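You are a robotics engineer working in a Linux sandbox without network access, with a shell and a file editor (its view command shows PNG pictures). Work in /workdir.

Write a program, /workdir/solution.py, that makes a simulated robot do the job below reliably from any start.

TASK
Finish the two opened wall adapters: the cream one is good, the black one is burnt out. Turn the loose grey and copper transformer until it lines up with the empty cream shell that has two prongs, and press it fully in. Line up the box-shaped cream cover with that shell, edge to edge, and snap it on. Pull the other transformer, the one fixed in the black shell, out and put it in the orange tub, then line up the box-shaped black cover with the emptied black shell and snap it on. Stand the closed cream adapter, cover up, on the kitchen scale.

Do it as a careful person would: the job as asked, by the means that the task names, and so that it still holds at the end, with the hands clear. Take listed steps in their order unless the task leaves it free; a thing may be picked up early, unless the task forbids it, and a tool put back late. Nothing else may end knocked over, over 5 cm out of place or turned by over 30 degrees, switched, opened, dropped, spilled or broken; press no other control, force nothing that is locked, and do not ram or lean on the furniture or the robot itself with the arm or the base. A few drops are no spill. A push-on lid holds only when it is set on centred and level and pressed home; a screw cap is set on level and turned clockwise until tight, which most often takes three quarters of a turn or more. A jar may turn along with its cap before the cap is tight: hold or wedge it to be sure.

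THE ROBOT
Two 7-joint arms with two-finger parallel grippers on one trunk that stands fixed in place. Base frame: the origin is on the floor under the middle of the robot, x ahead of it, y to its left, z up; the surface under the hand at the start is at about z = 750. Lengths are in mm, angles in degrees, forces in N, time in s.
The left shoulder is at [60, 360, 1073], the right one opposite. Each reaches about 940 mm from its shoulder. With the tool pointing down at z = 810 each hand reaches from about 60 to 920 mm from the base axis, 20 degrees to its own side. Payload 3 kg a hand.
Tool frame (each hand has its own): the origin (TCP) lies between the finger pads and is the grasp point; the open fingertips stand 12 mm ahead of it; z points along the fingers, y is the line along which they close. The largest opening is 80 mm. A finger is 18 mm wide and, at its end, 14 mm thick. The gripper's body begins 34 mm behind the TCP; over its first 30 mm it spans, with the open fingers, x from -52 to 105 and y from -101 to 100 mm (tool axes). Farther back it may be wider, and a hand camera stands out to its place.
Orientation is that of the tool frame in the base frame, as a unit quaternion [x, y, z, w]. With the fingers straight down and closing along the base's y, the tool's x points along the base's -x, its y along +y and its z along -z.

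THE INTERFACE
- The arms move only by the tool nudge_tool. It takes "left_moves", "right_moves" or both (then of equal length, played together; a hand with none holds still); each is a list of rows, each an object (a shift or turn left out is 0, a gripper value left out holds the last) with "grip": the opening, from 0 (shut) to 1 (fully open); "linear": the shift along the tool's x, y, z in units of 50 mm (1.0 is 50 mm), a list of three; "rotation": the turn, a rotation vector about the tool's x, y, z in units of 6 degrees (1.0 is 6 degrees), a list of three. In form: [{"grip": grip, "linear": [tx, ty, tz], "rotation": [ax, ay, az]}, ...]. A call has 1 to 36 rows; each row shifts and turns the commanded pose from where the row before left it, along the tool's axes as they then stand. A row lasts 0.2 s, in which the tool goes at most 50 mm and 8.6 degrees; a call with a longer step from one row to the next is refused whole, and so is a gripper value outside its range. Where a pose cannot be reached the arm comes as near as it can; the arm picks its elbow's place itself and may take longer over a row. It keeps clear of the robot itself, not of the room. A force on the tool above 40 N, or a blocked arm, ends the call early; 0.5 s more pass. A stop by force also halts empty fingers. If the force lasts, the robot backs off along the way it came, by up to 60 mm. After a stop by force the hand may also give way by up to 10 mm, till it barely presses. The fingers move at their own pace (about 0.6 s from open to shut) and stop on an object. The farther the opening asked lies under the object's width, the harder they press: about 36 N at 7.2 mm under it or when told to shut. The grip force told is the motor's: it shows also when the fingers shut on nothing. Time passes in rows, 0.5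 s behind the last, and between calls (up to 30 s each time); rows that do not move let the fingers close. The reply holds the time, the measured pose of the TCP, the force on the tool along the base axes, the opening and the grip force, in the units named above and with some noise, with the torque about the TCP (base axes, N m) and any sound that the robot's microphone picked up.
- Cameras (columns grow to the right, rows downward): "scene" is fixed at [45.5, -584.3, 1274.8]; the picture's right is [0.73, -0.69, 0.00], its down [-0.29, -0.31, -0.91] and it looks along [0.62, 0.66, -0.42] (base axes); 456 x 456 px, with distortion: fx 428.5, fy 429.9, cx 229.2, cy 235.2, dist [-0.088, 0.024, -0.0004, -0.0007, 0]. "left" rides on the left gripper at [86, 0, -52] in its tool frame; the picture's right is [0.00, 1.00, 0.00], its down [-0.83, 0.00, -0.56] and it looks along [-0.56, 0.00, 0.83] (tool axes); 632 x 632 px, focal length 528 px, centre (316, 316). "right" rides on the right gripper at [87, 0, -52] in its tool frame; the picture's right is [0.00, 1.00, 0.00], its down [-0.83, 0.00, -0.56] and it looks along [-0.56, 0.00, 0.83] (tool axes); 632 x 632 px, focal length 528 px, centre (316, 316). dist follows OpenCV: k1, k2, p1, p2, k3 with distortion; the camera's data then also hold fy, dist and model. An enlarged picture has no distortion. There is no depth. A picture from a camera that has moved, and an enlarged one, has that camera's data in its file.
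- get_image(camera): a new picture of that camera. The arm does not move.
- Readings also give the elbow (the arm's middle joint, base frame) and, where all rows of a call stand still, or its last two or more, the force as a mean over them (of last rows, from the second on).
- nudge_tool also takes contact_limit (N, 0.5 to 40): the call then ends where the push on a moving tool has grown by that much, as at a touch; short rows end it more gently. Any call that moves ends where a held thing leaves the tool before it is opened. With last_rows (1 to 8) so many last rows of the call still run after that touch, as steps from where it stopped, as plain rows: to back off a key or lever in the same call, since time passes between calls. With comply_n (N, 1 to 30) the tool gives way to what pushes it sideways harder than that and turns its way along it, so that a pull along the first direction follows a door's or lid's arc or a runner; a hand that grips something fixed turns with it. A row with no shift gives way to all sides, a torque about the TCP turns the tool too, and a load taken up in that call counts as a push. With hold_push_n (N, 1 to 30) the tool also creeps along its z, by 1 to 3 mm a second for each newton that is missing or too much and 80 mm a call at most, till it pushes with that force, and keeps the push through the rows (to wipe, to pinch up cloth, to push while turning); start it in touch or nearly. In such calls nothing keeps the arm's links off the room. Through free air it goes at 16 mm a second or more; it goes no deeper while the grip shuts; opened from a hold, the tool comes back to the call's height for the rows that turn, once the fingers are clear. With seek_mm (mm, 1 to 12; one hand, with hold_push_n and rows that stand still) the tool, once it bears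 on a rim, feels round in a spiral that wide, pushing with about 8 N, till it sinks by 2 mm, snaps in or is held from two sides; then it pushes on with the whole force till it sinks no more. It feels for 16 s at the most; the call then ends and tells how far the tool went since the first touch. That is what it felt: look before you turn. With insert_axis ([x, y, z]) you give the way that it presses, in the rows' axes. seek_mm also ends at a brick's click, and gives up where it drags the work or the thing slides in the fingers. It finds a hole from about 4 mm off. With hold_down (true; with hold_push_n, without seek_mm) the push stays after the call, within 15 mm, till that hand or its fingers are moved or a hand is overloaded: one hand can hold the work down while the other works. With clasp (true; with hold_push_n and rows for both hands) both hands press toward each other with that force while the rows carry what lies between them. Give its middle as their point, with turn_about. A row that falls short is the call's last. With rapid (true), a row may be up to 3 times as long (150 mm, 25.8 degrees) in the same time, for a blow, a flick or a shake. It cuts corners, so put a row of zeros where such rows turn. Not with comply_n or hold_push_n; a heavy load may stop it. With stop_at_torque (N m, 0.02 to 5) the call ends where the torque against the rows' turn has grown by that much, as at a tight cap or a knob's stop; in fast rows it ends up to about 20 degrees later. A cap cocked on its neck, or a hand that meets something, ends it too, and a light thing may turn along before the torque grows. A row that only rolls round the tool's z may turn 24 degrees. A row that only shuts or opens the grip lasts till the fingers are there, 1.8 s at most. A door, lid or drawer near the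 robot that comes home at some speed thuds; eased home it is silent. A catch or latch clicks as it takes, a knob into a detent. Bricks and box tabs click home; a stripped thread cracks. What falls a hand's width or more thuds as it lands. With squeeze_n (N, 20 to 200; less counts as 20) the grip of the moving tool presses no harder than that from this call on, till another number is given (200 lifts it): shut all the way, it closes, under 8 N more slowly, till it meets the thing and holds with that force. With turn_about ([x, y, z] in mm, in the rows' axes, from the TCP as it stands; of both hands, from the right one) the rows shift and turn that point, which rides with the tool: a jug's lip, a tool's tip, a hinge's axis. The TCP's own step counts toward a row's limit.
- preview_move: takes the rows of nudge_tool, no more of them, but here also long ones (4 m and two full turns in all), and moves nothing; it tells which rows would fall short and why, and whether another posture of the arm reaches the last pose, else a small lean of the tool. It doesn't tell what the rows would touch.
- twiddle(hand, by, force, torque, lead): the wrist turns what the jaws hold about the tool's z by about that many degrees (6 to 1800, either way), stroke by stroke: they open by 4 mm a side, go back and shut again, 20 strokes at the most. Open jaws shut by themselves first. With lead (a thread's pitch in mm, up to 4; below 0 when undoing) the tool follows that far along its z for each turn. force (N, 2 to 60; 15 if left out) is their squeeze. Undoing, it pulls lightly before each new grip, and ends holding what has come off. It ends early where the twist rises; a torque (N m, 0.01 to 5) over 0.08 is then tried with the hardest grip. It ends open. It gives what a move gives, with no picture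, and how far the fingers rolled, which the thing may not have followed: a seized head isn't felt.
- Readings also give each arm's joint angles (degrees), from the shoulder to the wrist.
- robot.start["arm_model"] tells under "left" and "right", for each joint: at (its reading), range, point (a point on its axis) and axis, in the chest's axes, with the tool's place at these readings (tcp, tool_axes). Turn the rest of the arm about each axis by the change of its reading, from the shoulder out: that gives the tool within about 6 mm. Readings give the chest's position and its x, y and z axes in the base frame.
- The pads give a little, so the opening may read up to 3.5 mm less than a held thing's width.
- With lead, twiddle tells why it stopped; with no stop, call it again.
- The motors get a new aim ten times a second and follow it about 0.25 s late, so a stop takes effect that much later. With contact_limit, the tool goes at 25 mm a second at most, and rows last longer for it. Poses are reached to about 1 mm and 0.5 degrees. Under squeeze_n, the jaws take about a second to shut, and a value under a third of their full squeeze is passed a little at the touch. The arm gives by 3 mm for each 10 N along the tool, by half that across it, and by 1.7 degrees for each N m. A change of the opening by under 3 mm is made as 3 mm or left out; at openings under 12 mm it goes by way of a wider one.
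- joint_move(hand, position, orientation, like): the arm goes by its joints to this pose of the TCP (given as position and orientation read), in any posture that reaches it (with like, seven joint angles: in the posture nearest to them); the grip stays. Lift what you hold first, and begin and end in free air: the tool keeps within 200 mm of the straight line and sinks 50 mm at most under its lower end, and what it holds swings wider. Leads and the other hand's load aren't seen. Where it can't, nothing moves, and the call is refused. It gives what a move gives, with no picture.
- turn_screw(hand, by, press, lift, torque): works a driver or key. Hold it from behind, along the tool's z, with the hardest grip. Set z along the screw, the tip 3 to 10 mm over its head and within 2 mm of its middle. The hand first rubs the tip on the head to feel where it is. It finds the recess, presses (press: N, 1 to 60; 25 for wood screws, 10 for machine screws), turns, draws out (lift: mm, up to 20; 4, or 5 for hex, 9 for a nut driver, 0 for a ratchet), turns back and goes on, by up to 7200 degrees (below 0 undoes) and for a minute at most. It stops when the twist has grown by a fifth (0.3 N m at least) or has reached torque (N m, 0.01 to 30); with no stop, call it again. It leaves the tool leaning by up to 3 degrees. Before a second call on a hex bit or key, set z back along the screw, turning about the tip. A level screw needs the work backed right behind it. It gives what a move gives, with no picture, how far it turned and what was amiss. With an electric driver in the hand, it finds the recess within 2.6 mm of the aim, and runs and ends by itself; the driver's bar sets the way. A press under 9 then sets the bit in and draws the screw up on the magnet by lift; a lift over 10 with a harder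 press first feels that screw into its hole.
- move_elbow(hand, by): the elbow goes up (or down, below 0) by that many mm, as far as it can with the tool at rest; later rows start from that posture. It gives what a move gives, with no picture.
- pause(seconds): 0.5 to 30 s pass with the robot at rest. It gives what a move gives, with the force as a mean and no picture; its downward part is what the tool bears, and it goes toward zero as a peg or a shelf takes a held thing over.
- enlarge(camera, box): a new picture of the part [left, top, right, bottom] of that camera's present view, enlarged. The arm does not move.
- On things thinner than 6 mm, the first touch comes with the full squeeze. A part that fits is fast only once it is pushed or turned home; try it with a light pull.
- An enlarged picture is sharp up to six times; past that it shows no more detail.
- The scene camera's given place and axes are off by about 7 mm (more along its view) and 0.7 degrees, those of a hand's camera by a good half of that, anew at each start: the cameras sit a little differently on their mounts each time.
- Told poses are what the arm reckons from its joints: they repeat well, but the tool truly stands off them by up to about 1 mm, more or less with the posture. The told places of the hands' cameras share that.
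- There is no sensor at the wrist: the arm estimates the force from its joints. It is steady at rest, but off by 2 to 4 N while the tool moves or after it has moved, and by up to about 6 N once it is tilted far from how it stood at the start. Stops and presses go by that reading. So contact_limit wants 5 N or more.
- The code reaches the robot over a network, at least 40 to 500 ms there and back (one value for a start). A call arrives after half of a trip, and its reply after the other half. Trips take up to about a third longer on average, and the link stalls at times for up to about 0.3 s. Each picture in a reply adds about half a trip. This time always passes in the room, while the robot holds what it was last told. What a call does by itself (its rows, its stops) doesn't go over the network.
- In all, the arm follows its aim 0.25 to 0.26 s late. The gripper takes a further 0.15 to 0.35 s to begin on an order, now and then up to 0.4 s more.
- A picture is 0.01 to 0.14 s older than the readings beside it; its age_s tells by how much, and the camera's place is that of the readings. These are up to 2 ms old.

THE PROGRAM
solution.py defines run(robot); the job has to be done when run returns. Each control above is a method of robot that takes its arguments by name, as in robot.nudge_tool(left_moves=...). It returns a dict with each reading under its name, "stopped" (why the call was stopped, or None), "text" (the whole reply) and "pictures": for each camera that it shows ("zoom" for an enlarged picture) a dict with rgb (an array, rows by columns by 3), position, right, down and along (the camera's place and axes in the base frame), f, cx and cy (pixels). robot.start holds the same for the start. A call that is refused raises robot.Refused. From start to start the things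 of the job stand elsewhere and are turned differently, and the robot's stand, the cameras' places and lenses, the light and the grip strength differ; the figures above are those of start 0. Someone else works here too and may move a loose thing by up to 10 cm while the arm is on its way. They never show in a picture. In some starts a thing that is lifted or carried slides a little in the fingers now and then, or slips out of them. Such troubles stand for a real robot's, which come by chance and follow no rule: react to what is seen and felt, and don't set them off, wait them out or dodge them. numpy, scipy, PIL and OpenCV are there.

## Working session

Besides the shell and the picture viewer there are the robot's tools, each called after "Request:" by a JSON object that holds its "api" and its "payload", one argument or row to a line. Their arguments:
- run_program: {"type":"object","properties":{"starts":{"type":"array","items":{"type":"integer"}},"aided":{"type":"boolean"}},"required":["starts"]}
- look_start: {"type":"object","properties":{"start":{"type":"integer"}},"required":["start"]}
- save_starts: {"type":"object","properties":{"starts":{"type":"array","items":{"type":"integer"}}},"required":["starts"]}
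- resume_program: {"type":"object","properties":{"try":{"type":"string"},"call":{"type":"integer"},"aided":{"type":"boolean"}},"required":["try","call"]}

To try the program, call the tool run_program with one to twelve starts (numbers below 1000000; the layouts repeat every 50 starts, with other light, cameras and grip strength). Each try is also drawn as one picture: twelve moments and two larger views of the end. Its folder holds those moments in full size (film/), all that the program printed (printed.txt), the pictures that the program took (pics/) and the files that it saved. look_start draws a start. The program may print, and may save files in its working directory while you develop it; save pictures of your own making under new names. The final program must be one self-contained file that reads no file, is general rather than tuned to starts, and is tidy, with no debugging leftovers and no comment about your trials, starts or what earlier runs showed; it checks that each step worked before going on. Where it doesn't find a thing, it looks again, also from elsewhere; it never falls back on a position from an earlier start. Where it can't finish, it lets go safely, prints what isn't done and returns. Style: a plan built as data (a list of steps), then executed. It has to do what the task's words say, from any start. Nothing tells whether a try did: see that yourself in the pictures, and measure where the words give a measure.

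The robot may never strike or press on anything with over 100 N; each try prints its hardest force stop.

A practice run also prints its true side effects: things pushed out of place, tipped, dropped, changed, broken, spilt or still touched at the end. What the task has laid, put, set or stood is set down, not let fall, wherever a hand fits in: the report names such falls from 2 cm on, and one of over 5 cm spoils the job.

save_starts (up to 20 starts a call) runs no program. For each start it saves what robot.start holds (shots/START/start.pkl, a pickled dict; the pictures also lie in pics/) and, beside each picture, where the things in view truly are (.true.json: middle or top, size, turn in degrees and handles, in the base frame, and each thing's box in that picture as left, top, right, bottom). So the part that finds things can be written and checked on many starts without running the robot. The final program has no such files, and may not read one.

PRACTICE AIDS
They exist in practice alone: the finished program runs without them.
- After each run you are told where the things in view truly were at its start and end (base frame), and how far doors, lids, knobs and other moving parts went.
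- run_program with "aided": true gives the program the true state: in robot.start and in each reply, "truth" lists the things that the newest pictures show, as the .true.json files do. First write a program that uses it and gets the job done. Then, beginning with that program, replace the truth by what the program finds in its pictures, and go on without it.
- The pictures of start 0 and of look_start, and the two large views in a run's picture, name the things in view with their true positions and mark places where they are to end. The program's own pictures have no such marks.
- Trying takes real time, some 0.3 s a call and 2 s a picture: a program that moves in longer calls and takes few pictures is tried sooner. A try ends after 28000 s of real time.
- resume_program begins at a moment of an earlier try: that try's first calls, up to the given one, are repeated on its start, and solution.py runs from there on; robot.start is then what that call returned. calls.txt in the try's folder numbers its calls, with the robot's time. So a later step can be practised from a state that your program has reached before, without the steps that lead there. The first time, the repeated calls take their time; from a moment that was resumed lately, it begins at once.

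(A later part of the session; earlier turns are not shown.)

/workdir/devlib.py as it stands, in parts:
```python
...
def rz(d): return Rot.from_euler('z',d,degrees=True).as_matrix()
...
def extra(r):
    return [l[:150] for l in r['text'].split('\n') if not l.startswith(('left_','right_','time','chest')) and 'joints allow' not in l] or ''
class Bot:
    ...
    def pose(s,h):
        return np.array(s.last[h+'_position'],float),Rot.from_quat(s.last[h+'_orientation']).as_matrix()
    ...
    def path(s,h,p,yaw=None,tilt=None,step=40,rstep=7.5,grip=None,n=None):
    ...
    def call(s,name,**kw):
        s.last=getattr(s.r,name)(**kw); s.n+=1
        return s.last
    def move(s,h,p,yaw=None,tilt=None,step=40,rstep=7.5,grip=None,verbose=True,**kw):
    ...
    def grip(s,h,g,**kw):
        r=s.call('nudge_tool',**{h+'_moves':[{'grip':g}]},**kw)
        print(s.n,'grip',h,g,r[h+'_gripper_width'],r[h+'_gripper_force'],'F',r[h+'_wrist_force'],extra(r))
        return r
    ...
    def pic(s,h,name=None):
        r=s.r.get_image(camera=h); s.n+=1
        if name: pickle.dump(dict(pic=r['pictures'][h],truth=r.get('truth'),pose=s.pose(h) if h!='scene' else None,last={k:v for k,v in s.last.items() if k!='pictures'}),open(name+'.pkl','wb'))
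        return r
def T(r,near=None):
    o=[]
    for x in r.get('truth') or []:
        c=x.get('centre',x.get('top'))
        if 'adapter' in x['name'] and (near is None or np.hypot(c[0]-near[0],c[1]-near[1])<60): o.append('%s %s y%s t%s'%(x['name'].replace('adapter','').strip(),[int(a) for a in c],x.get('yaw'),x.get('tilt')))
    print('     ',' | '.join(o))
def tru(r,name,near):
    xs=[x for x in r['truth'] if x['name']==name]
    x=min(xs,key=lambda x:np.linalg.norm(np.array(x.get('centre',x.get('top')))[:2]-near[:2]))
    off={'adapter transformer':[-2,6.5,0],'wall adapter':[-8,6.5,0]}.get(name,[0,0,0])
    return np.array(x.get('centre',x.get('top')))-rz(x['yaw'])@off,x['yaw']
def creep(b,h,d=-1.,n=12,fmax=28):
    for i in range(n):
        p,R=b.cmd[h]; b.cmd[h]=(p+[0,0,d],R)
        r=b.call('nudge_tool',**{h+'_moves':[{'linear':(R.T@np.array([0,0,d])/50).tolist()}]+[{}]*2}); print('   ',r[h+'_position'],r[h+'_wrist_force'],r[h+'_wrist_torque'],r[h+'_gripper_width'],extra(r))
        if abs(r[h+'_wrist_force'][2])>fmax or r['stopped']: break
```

View /workdir/my/m.png

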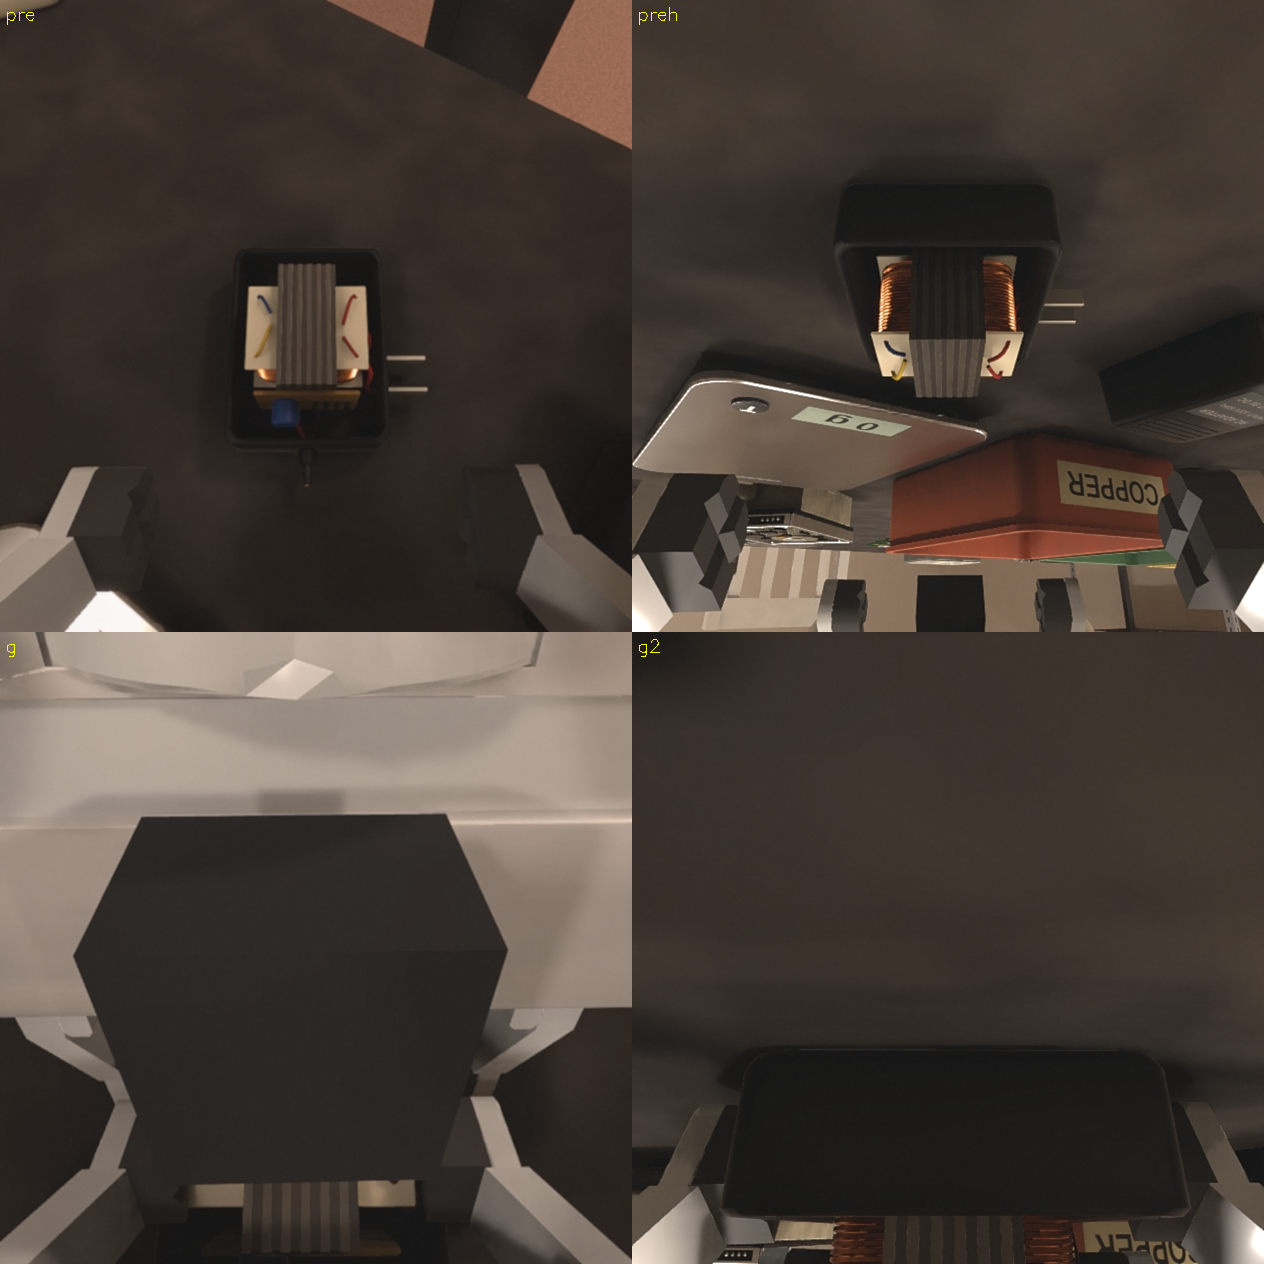

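```bash
cd /workdir; cat > solution.py <<'E'
import sys; sys.path.insert(0,'/workdir')
from devlib import *
def press(b,h):
    heard=False
    for i in range(8):
        creep(b,h,-1.8,1); heard|='snap' in b.last['text']
        if heard or b.last['stopped'] or b.last[h+'_wrist_force'][2]>29: break
    return heard
def run(robot):
    out=sys.stdout; sys.stdout=open('log.txt','w')
    b=Bot(robot); h='right'; mode=int(open('/workdir/mode.txt').read()); open('/workdir/mode.txt','w').write(str(mode+1))
    d=np.eye(3)[mode%3]*[1,1,1.8]
    c,y=tru(robot.start,'adapter transformer',[461,-262]); s=np.array([660,-116.])
    for i in range(2):
        b.move(h,[c[0],c[1],830],y+90,0,grip=.85)
        c,y=tru(b.pic(h),'adapter transformer',c)
    b.move(h,[c[0],c[1],786],y+90,0,contact_limit=8); b.grip(h,0); b.call('pause',seconds=1)
    b.move(h,[c[0],c[1],830])
    def trial(z0,z1,name,offs):
        s=np.array([660,-116.])
        b.move(h,[s[0],s[1],z0+20],107,0)
        for k in offs:
            s,y=tru(b.pic(h),'cream adapter shell',s)
            p=s+rz(y)@[d[0]*k,d[1]*k,0]
            b.move(h,[p[0],p[1],z0],y+90+d[2]*k,0)
            b.move(h,[p[0],p[1],z1],step=2,contact_limit=6); zt=b.last['right_position'][2]
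            ok=press(b,h); r=b.pic(h)
            s2,y2=tru(r,'cream adapter shell',s); c2,y3=tru(r,name,s)
            print(name[8:],'off',d*k,'touch',zt,'end',b.last['right_position'][2],b.last['right_wrist_force'],ok,'rel',np.round(rz(-y2)@(c2-s2),1),y3-y2,'shell moved',s2-s,y2-y,file=out)
            if ok: return
            b.move(h,[p[0],p[1],z0],step=5)
    trial(815,780,'adapter transformer',[5,4,3,2,1,0])
    b.move(h,b.pose(h)[0]); b.grip(h,.85); b.move(h,b.pose(h)[0]+[0,0,70])
    c=[620,-320]; yc=-90
    for i in range(2):
        b.move(h,[c[0],c[1],830],yc+90,0,grip=1)
        c,yc=tru(b.pic(h),'adapter cover',c)
    b.move(h,[c[0],c[1],772],yc+90,0,contact_limit=8); b.grip(h,0); b.call('pause',seconds=1)
    b.move(h,[c[0],c[1],850])
    trial(820,785,'adapter cover',[5,4,3,2,1,0])
    sys.stdout.flush(); sys.stdout=out
E
echo 0 > mode.txt
```

```text
(no output)
```

Request:
{"api": "run_program", "payload": {
  "starts": [1,51,101],
  "aided": true
}}

```text
start 1: the program ran to its end; ended at 257 s after 162 calls; force stops 1, the hardest at 65 N; side effects: adapter/cap is still touched; picture: runs/010_start1/film.png
truly, at the start (base frame, mm): adapter transformer middle [461.0, -262.0, 769.0], turned 6.0 degrees; cream adapter shell top [660.0, -116.0, 753.0], turned 17.0 degrees; wall adapter middle [650.0, -112.0, 761.0], turned 17.0 degrees; adapter transformer middle [608.0, 73.0, 772.0], turned -90.0 degrees; copper tub middle [830.0, 310.0, 782.0], turned -88.0 degrees; wall adapter middle [607.0, 78.0, 761.0], turned -90.0 degrees; kitchen scale pan top [838.0, 100.0, 768.0], turned -90.0 degrees; adapter cover middle [600.0, 220.0, 765.0], turned -90.0 degrees; adapter cover middle [620.0, -320.0, 765.0], turned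 -90.0 degrees; kitchen scale tare button middle [734.0, 45.0, 769.0], slid to -0.0 (shut 0.0, open 2.0); bundled power cord middle [768.0, -102.0, 763.0], turned -90.0 degrees; kitchen scale middle [820.0, 100.0, 759.0], turned -90.0 degrees; small copper coil middle [870.0, 340.0, 760.0], turned -90.0 degrees; boards tub middle [834.0, 500.0, 782.0], turned -92.0 degrees
truly, at the end (base frame, mm): cream adapter shell top [678.0, -104.0, 753.0], turned 12.0 degrees; wall adapter middle [669.0, -99.0, 761.0], turned 12.0 degrees; adapter transformer middle [608.0, 73.0, 772.0], turned -90.0 degrees; copper tub middle [830.0, 310.0, 782.0], turned -88.0 degrees; wall adapter middle [607.0, 78.0, 761.0], turned -90.0 degrees; kitchen scale pan top [838.0, 100.0, 768.0], turned -90.0 degrees; adapter cover middle [678.0, -104.0, 787.0], turned 12.0 degrees; bundled power cord middle [768.0, -102.0, 763.0], turned -90.0 degrees; kitchen scale tare button middle [734.0, 45.0, 769.0], slid to -0.0 (shut 0.0, open 2.0); power lead middle [864.0, -51.0, 767.0]; kitchen scale middle [820.0, 100.0, 759.0], turned -90.0 degrees; cord strain relief middle [919.0, -47.0, 818.0], turned -81.0 degrees; inner power wire middle [956.0, -50.0, 820.0]; adapter cover middle [600.0, 220.0, 765.0], turned -90.0 degrees; gold cable connector middle [873.0, -322.0, 756.0], turned -167.0 degrees; antenna cable end middle [910.0, -305.0, 761.0]
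truly, parts that move: kitchen scale tare button slides from 0 (shut) to 2 (open) mm: -0 at the start, -0 to -0 on the way, -0 at the end
transformer off [5. 0. 0.] touch 801.4 end 800.7 [0.4, 1.4, 21.2] False rel [ 8.2 -0.  21. ] 0.0 shell moved [2. 1. 8.] 0.0
transformer off [4. 0. 0.] touch 792.2 end 792.1 [-6.6, -3.2, 27.6] False rel [ 4.   0.2 21. ] 0.0 shell moved [0. 0. 0.] 0.0
transformer off [3. 0. 0.] touch 792.2 end 791.9 [-8.0, -3.6, 29.0] False rel [ 3.8 -0.8 21. ] 0.0 shell moved [0. 1. 0.] 0.0
transformer off [2. 0. 0.] touch 792.2 end 792.2 [-5.0, -1.8, 27.4] False rel [ 4.3  1.2 21. ] 0.0 shell moved [0. 0. 0.] 0.0
transformer off [1. 0. 0.] touch 792.4 end 792.0 [-5.3, -2.1, 28.6] False rel [ 3.1  0.5 21. ] 0.0 shell moved [0. 0. 0.] 0.0
transformer off [0. 0. 0.] touch 793.3 end 792.3 [-5.6, -3.1, 29.1] False rel [ 1.2  1.1 21. ] 1.0 shell moved [0. 0. 0.] -1.0
cover off [5. 0. 0.] touch 793.2 end 791.8 [-9.2, -2.8, 28.7] False rel [ 3.6  2.2 34. ] 0.0 shell moved [2. 0. 0.] 0.0
cover off [4. 0. 0.] touch 791.7 end 790.3 [-10.1, -4.0, 27.4] False rel [ 3.6  2.2 34. ] 1.0 shell moved [2. 1. 0.] -1.0
cover off [3. 0. 0.] touch 790.2 end 789.2 [-4.2, -1.4, 22.7] False rel [ 4.6  2.  34. ] 0.0 shell moved [1. 1. 0.] 0.0
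cover off [2. 0. 0.] touch 790.3 end 787.5 [-2.3, -0.5, 19.9] False rel [ 3.6  2.3 34. ] 0.0 shell moved [0. 0. 0.] 0.0
cover off [1. 0. 0.] touch 789.0 end 787.4 [-9.4, -4.0, 22.4] True rel [ 0.  0. 34.] 0.0 shell moved [0. 0. 0.] 0.0

start 51: the program ran to its end; ended at 196 s after 120 calls; force stops 1, the hardest at 47 N; side effects: adapter/cap is still touched; picture: runs/010_start51/film.png
truly, at the start (base frame, mm): adapter transformer middle [461.0, -262.0, 769.0], turned 6.0 degrees; cream adapter shell top [660.0, -116.0, 753.0], turned 17.0 degrees; wall adapter middle [650.0, -112.0, 761.0], turned 17.0 degrees; adapter transformer middle [608.0, 73.0, 772.0], turned -90.0 degrees; copper tub middle [830.0, 310.0, 782.0], turned -88.0 degrees; wall adapter middle [607.0, 78.0, 761.0], turned -90.0 degrees; kitchen scale pan top [838.0, 100.0, 768.0], turned -90.0 degrees; adapter cover middle [620.0, -320.0, 765.0], turned -90.0 degrees; adapter cover middle [600.0, 220.0, 765.0], turned -90.0 degrees; kitchen scale tare button middle [734.0, 45.0, 769.0], slid to -0.0 (shut 0.0, open 2.0); bundled power cord middle [768.0, -103.0, 763.0], turned -90.0 degrees; small copper coil middle [870.0, 340.0, 760.0], turned -90.0 degrees; kitchen scale middle [820.0, 100.0, 759.0], turned -90.0 degrees; gold cable connector middle [873.0, -322.0, 756.0], turned -167.0 degrees; boards tub middle [834.0, 500.0, 782.0], turned -92.0 degrees; antenna cable end middle [910.0, -305.0, 761.0]
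truly, at the end (base frame, mm): cream adapter shell top [661.0, -106.0, 753.0], turned 33.0 degrees; wall adapter middle [651.0, -105.0, 761.0], turned 33.0 degrees; adapter transformer middle [608.0, 73.0, 772.0], turned -90.0 degrees; copper tub middle [830.0, 310.0, 782.0], turned -88.0 degrees; wall adapter middle [607.0, 78.0, 761.0], turned -90.0 degrees; kitchen scale pan top [838.0, 100.0, 768.0], turned -90.0 degrees; adapter cover middle [661.0, -106.0, 787.0], turned 41.0 degrees; bundled power cord middle [768.0, -103.0, 763.0], turned -90.0 degrees; kitchen scale tare button middle [734.0, 45.0, 769.0], slid to -0.0 (shut 0.0, open 2.0); power lead middle [864.0, -51.0, 767.0]; kitchen scale middle [820.0, 100.0, 759.0], turned -90.0 degrees; cord strain relief middle [919.0, -47.0, 818.0], turned -81.0 degrees; adapter cover middle [600.0, 220.0, 765.0], turned -90.0 degrees; inner power wire middle [956.0, -50.0, 820.0]; coiled antenna cable middle [957.0, -270.0, 762.0], turned -90.0 degrees; small copper coil middle [870.0, 340.0, 760.0], turned -90.0 degrees
truly, parts that move: kitchen scale tare button slides from 0 (shut) to 2 (open) mm: -0 at the start, -0 to -0 on the way, -0 at the end
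transformer off [0. 0. 9.] touch 804.0 end 792.5 [1.0, -0.4, 2.6] False rel [ 0.6 -0.2 20. ] 8.0 shell moved [-1.  0.  0.] 1.0
transformer off [0.  0.  7.2] touch 793.3 end 792.4 [-6.3, -2.7, 27.1] False rel [ 1.8  0.4 20. ] 7.0 shell moved [0. 0. 0.] 0.0
transformer off [0.  0.  5.4] touch 793.3 end 792.5 [-5.3, -6.1, 27.7] False rel [-1.   1.5 20. ] -9.0 shell moved [3. 0. 0.] 14.0
transformer off [0.  0.  3.6] touch 793.2 end 792.5 [-2.4, -2.6, 25.5] False rel [ 1.1 -0.9 20. ] 3.0 shell moved [1. 1. 0.] 0.0
transformer off [0.  0.  1.8] touch 793.5 end 792.7 [0.0, -1.5, 23.9] False rel [ 1.  -0.9 20. ] 2.0 shell moved [0. 0. 0.] 0.0
transformer off [0. 0. 0.] touch 793.4 end 792.7 [-0.1, -0.8, 25.4] False rel [ 0.3 -1.8 20. ] 0.0 shell moved [0. 1. 0.] 0.0
cover off [0. 0. 9.] touch 804.5 end 800.6 [2.9, -1.3, 18.5] False rel [ 3.  -0.9 41. ] 8.0 shell moved [0. 0. 0.] 1.0
cover off [0.  0.  7.2] touch 794.8 end 793.5 [-1.9, -0.6, 12.2] True rel [ 0.  0. 34.] 8.0 shell moved [-1.  0.  0.] -1.0

start 101: the program ran to its end; ended at 148 s after 121 calls; force stops 1, the hardest at 44 N; side effects: adapter/cap is still touched; picture: runs/010_start101/film.png
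truly, at the start (base frame, mm): adapter transformer middle [461.0, -262.0, 769.0], turned 6.0 degrees; cream adapter shell top [660.0, -116.0, 753.0], turned 17.0 degrees; wall adapter middle [650.0, -112.0, 761.0], turned 17.0 degrees; adapter transformer middle [608.0, 73.0, 772.0], turned -90.0 degrees; copper tub middle [830.0, 310.0, 782.0], turned -88.0 degrees; wall adapter middle [607.0, 78.0, 761.0], turned -90.0 degrees; kitchen scale pan top [838.0, 100.0, 768.0], turned -90.0 degrees; adapter cover middle [620.0, -320.0, 765.0], turned -90.0 degrees; adapter cover middle [600.0, 220.0, 765.0], turned -90.0 degrees; bundled power cord middle [768.0, -103.0, 763.0], turned -90.0 degrees; kitchen scale tare button middle [734.0, 45.0, 769.0], slid to -0.0 (shut 0.0, open 2.0); small copper coil middle [870.0, 340.0, 760.0], turned -90.0 degrees
truly, at the end (base frame, mm): cream adapter shell top [655.0, -106.0, 753.0], turned 16.0 degrees; wall adapter middle [646.0, -102.0, 761.0], turned 16.0 degrees; adapter transformer middle [608.0, 73.0, 772.0], turned -90.0 degrees; copper tub middle [830.0, 310.0, 782.0], turned -88.0 degrees; wall adapter middle [607.0, 78.0, 761.0], turned -90.0 degrees; kitchen scale pan top [838.0, 100.0, 768.0], turned -90.0 degrees; adapter cover middle [655.0, -106.0, 787.0], turned 17.0 degrees; bundled power cord middle [768.0, -103.0, 763.0], turned -90.0 degrees; kitchen scale tare button middle [734.0, 45.0, 769.0], slid to -0.0 (shut 0.0, open 2.0); power lead middle [864.0, -51.0, 767.0]; kitchen scale middle [820.0, 100.0, 759.0], turned -90.0 degrees; cord strain relief middle [919.0, -47.0, 818.0], turned -81.0 degrees; power cord connector middle [978.0, -55.0, 789.0], turned -81.0 degrees; adapter cover middle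 [600.0, 220.0, 765.0], turned -90.0 degrees; coiled antenna cable middle [957.0, -270.0, 762.0], turned -90.0 degrees; glass fuse middle [1003.0, -38.0, 803.0], turned -81.0 degrees
truly, parts that move: kitchen scale tare button slides from 0 (shut) to 2 (open) mm: -0 at the start, -0 to -0 on the way, -0 at the end
transformer off [0. 5. 0.] touch 801.8 end 796.1 [-1.7, -4.5, 14.1] False rel [ 1.4  2.  25. ] -1.0 shell moved [0. 2. 0.] 0.0
transformer off [0. 4. 0.] touch 797.8 end 796.7 [-4.4, -3.0, 25.0] False rel [ 2.2  4.9 26. ] -1.0 shell moved [0. 1. 0.] 0.0
transformer off [0. 3. 0.] touch 797.0 end 796.6 [-0.5, -1.9, 22.4] False rel [ 1.8  3.  26. ] -1.0 shell moved [0. 1. 0.] 1.0
transformer off [0. 2. 0.] touch 796.4 end 796.3 [-0.8, -1.3, 23.5] False rel [ 1.6  2.  25. ] 0.0 shell moved [1. 1. 0.] 0.0
transformer off [0. 1. 0.] touch 796.0 end 795.9 [-3.3, 0.0, 24.6] False rel [ 3.4  1.4 25. ] -1.0 shell moved [0. 0. 0.] 0.0
transformer off [0. 0. 0.] touch 795.7 end 794.3 [-4.2, 1.7, 22.3] False rel [ 2.1  0.7 23. ] -1.0 shell moved [0. 0. 0.] 0.0
cover off [0. 5. 0.] touch 793.0 end 792.1 [-4.2, -0.9, 25.3] False rel [ 3.7  5.2 34. ] 0.0 shell moved [0. 0. 0.] 0.0
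cover off [0. 4. 0.] touch 793.9 end 792.4 [-3.2, -2.0, 15.6] True rel [ 0.  0. 34.] 1.0 shell moved [0. 2. 0.] -1.0
```

```bash
cd /workdir; grep -n -i -e heard -e 'passed' runs/010_start*/log.txt | cut -c1-230; echo; head -12 runs/010_start51/log.txt | cut -c1-130; awk '/grip right 0.85/{print NR}' runs/010_start51/log.txt; n=$(awk '/grip right 0.85/{print NR}' runs/010_start51/log.txt); sed -n "$((n-11)),$((n))p" runs/010_start51/log.txt | cut -c1-130
```

```text
runs/010_start1/log.txt:4:6 grip right 0 44.1 38.6 F [-2.4, -0.3, 3.3] ['stops so far: 1, the hardest at 65 N', 'stopped in row 1 (right hand): the force on the tool passed its limit at 65 N (the readings are from after the stop);
runs/010_start1/log.txt:134:    [678.8, -104.5, 787.4] [-9.4, -4.0, 22.4] [0.11, -0.19, -0.09] 60.3 ['heard: snap', 'stops so far: 1, the hardest at 65 N']
runs/010_start101/log.txt:4:6 grip right 0 43.8 36.9 F [-0.5, -0.1, -2.2] ['stops so far: 1, the hardest at 44 N', 'stopped in row 1 (right hand): the force on the tool passed its limit at 44 N (the readings are from after the sto
runs/010_start101/log.txt:99:    [654.3, -104.8, 792.4] [-3.2, -2.0, 15.6] [0.04, 0.45, 0.08] 59.4 ['heard: snap', 'stops so far: 1, the hardest at 44 N']
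runs/010_start51/log.txt:4:6 grip right 0 44.0 36.1 F [0.4, -1.5, 1.2] ['stops so far: 1, the hardest at 47 N', 'stopped in row 1 (right hand): the force on the tool passed its limit at 47 N (the readings are from after the stop);
runs/010_start51/log.txt:98:    [661.5, -106.9, 793.5] [-1.9, -0.6, 12.2] [-0.06, 0.33, 0.27] 59.4 ['heard: snap', 'stops so far: 1, the hardest at 47 N']

1 mv r [ 464. -268.  830.] e [-0.2  0.4  0.6] 0.2 F [1.1, -1.7, 0.9] w 68.0 elb 1375 
3 mv r [ 464. -268.  830.] e [0.  0.3 0.8] 0.2 F [1.0, -1.2, 1.1] w 68.0 elb 1375 
5 mv r [ 464. -268.  786.] e [-0.3  0.6  0.4] 0.0 F [0.3, -1.1, 1.9] w 68.0 elb 1353 
6 grip right 0 44.0 36.1 F [0.4, -1.5, 1.2] ['stops so far: 1, the hardest at 47 N', 'stopped in row 1 (right hand): the force on 
8 mv r [ 464. -268.  830.] e [-0.4  0.7  2.1] 0.3 F [1.1, -0.6, -2.9] w 44.0 elb 1375 ['stops so far: 1, the hardest at 47 N']
9 mv r [ 660. -116.  835.] e [0.2 1.  1.9] 0.3 F [0.4, -1.0, -2.0] w 44.0 elb 1282 ['stops so far: 1, the hardest at 47 N']
11 mv r [ 660. -116.  815.] e [-0.3  0.4  2.6] 0.3 F [0.5, -1.6, -2.4] w 44.0 elb 1272 ['stops so far: 1, the hardest at 47 N']
12 mv r [ 660. -116.  780.] e [-0.2  0.2 24. ] 0.2 F [0.3, 0.1, -2.3] w 44.0 elb 1265 ['stops so far: 1, the hardest at 47 N', "st
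    [659.9, -115.9, 802.0] [1.6, -0.3, -2.2] [0.02, 0.09, 0.06] 44.0 ['stops so far: 1, the hardest at 47 N']
    [659.7, -115.9, 800.4] [1.0, -1.1, -2.2] [0.13, 0.06, 0.14] 44.0 ['stops so far: 1, the hardest at 47 N']
    [659.9, -116.0, 798.4] [1.1, -0.8, -2.4] [0.04, 0.05, 0.1] 44.0 ['stops so far: 1, the hardest at 47 N']
    [659.9, -116.2, 796.5] [0.9, -1.1, -2.4] [-0.01, -0.08, 0.22] 44.0 ['stops so far: 1, the hardest at 47 N']
74
77 mv r [ 656. -116.  780.] e [ 0.  -0.1 13.4] 0.1 F [1.8, 0.4, -0.6] w 43.7 elb 1261 ['stops so far: 1, the hardest at 47 N', "st
    [656.0, -116.6, 793.1] [2.0, 0.3, 3.0] [-0.11, 0.14, 0.19] 43.7 ['stops so far: 1, the hardest at 47 N']
    [655.7, -116.3, 792.8] [1.2, 0.2, 6.5] [-0.29, 0.22, 0.12] 43.7 ['stops so far: 1, the hardest at 47 N']
    [656.1, -116.3, 793.0] [0.0, -0.2, 9.7] [-0.44, 0.25, 0.13] 43.7 ['stops so far: 1, the hardest at 47 N']
    [656.1, -116.2, 792.9] [-0.6, 1.1, 14.3] [-0.41, 0.29, 0.2] 43.7 ['stops so far: 1, the hardest at 47 N']
    [656.5, -116.1, 792.5] [-1.3, 0.3, 17.4] [-0.47, 0.26, 0.15] 43.7 ['stops so far: 1, the hardest at 47 N']
    [656.7, -115.9, 792.5] [0.4, -0.5, 18.2] [-0.52, 0.23, 0.15] 43.7 ['stops so far: 1, the hardest at 47 N']
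    [657.0, -115.7, 792.5] [0.1, -1.7, 21.7] [-0.3, 0.44, 0.1] 43.7 ['stops so far: 1, the hardest at 47 N']
    [657.2, -115.4, 792.7] [-0.1, -0.8, 25.4] [-0.19, 0.53, 0.14] 43.7 ['stops so far: 1, the hardest at 47 N']
87 mv r [ 656. -116.  815.] e [-0.2 -0.5 -0.9] 0.2 F [1.7, -1.0, -3.2] w 43.7 elb 1272 ['stops so far: 1, the hardest at 47 N']
88 mv r [ 656. -116.  814.] e [-0.9 -0.9 -0.7] 0.2 F [1.5, -0.4, -3.9] w 43.7 elb 1272 ['stops so far: 1, the hardest at 47 N']
89 grip right 0.85 67.8 0.1 F [2.0, -1.0, -0.9] ['stops so far: 1, the hardest at 47 N']
```

```bash
cd /workdir; sed -i "s/and 'joints allow' not in l\]/and 'joints allow' not in l and 'so far' not in l]/" devlib.py; cat > solution.py <<'E'
import sys; sys.path.insert(0,'/workdir')
from devlib import *
def run(robot):
    b=Bot(robot); h='right'
    c,y=tru(robot.start,'adapter transformer',[461,-262]); s=np.array([660,-116.])
    for i in range(2):
        b.move(h,[c[0],c[1],830],y+90,0,grip=.85,verbose=False)
        c,y=tru(b.pic(h),'adapter transformer',c)
    b.move(h,[c[0],c[1],788.5],y+90,0,contact_limit=8); b.grip(h,0); b.call('pause',seconds=1)
    b.move(h,[c[0],c[1],830],verbose=False)
    b.move(h,[s[0],s[1],835],107,0,verbose=False)
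    s,y=tru(b.pic(h),'cream adapter shell',s)
    b.move(h,[s[0],s[1],815],y+90,0,verbose=False)
    b.move(h,[s[0],s[1],780],step=2,contact_limit=6); T(b.pic(h),s)
    creep(b,h,-1.5,14,35); T(b.pic(h,'p'),s)
    b.move(h,b.pose(h)[0]+[0,0,10],step=2,verbose=False); T(b.pic(h),s)
E
```

```text
(no output)
```

Request:
{"api": "run_program", "payload": {
  "starts": [51],
  "aided": true
}}

```text
start 51: the program ran to its end; ended at 47 s after 29 calls; force stops 0; side effects: adapter core is still touched; picture: runs/011_start51/film.png
truly, at the start (base frame, mm): adapter transformer middle [461.0, -262.0, 769.0], turned 6.0 degrees; cream adapter shell top [660.0, -116.0, 753.0], turned 17.0 degrees; wall adapter middle [650.0, -112.0, 761.0], turned 17.0 degrees; adapter transformer middle [608.0, 73.0, 772.0], turned -90.0 degrees; copper tub middle [830.0, 310.0, 782.0], turned -88.0 degrees; wall adapter middle [607.0, 78.0, 761.0], turned -90.0 degrees; kitchen scale pan top [838.0, 100.0, 768.0], turned -90.0 degrees; adapter cover middle [620.0, -320.0, 765.0], turned -90.0 degrees; adapter cover middle [600.0, 220.0, 765.0], turned -90.0 degrees; kitchen scale tare button middle [734.0, 45.0, 769.0], slid to -0.0 (shut 0.0, open 2.0); bundled power cord middle [768.0, -103.0, 763.0], turned -90.0 degrees; small copper coil middle [870.0, 340.0, 760.0], turned -90.0 degrees; kitchen scale middle [820.0, 100.0, 759.0], turned -90.0 degrees; gold cable connector middle [873.0, -322.0, 756.0], turned -167.0 degrees; boards tub middle [834.0, 500.0, 782.0], turned -92.0 degrees; antenna cable end middle [910.0, -305.0, 761.0]
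truly, at the end (base frame, mm): adapter transformer middle [656.0, -109.0, 782.0], turned 17.0 degrees; cream adapter shell top [661.0, -115.0, 753.0], turned 17.0 degrees; wall adapter middle [652.0, -111.0, 761.0], turned 17.0 degrees; adapter transformer middle [608.0, 73.0, 772.0], turned -90.0 degrees; copper tub middle [830.0, 310.0, 782.0], turned -88.0 degrees; wall adapter middle [607.0, 78.0, 761.0], turned -90.0 degrees; kitchen scale pan top [838.0, 100.0, 768.0], turned -90.0 degrees; bundled power cord middle [768.0, -103.0, 763.0], turned -90.0 degrees; kitchen scale tare button middle [734.0, 45.0, 769.0], slid to -0.0 (shut 0.0, open 2.0); adapter cover middle [620.0, -320.0, 765.0], turned -90.0 degrees; power lead middle [864.0, -51.0, 767.0]; cord strain relief middle [919.0, -47.0, 818.0], turned -81.0 degrees; kitchen scale middle [820.0, 100.0, 759.0], turned -90.0 degrees; adapter cover middle [600.0, 220.0, 765.0], turned -90.0 degrees; inner power wire middle [956.0, -50.0, 820.0]; coiled antenna cable middle [957.0, -270.0, 762.0], turned -90.0 degrees
truly, parts that move: kitchen scale tare button slides from 0 (shut) to 2 (open) mm: -0 at the start, -0 to -0 on the way, -0 at the end
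5 mv r [ 464. -268.  788.] e [-0.2  0.5  0.3] 0.2 F [0.8, -1.3, 2.6] w 68.0 elb 1354 
6 grip right 0 43.7 36.2 F [1.0, -0.9, 2.5] 
12 mv r [ 660. -116.  780.] e [ 0.1  0.  13.9] 0.0 F [-0.1, 0.1, -0.5] w 43.7 elb 1260 ["stopped in row 14 (right hand): the force on the tool changed by as much as was asked; the commanded pose now lies on the row's line, as far along as "]
      transformer [656, -111, 774] y17.0 t2 | cream  shell [661, -116, 753] y17.0 tNone | wall [651, -113, 761] y17.0 t0
    [660.2, -115.9, 793.7] [-0.2, 0.3, 3.2] [-0.15, -0.1, 0.13] 43.7 
    [660.2, -115.9, 793.7] [-0.6, 0.1, 5.8] [-0.18, -0.05, 0.12] 43.7 
    [660.4, -115.7, 793.6] [-2.3, -0.8, 9.7] [-0.27, 0.05, 0.12] 43.7 
    [660.5, -115.5, 793.5] [-3.6, -0.9, 12.0] [-0.33, 0.07, 0.09] 43.7 
    [661.0, -115.2, 793.6] [-4.1, -1.2, 13.7] [-0.35, 0.11, 0.1] 43.7 
    [661.0, -115.2, 793.6] [-4.1, -0.4, 17.4] [-0.37, 0.12, 0.1] 43.7 
    [661.1, -115.2, 793.5] [-4.7, -0.8, 19.2] [-0.36, 0.13, 0.1] 43.7 
    [661.3, -115.0, 793.4] [-6.3, -1.4, 23.1] [-0.4, 0.2, 0.1] 43.7 
    [661.4, -114.9, 793.4] [-7.4, -2.2, 25.3] [-0.34, 0.22, 0.1] 43.7 
    [661.4, -114.9, 793.1] [-7.8, -2.6, 27.4] [-0.27, 0.29, 0.07] 43.7 
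    [661.6, -114.8, 793.0] [-9.2, -3.4, 31.2] [-0.37, 0.34, 0.07] 43.7 
    [661.6, -114.7, 793.0] [-6.6, -3.2, 31.5] [-0.29, 0.27, 0.0] 43.7 
    [661.7, -114.6, 793.0] [-8.3, -3.6, 36.3] [-0.4, 0.32, 0.08] 43.7 
      transformer [657, -109, 773] y17.0 t1 | cream  shell [662, -116, 753] y17.0 tNone | wall [652, -112, 761] y17.0 t0
      transformer [656, -109, 782] y17.0 t1 | cream  shell [661, -115, 753] y17.0 tNone | wall [652, -111, 761] y17.0 t0
```

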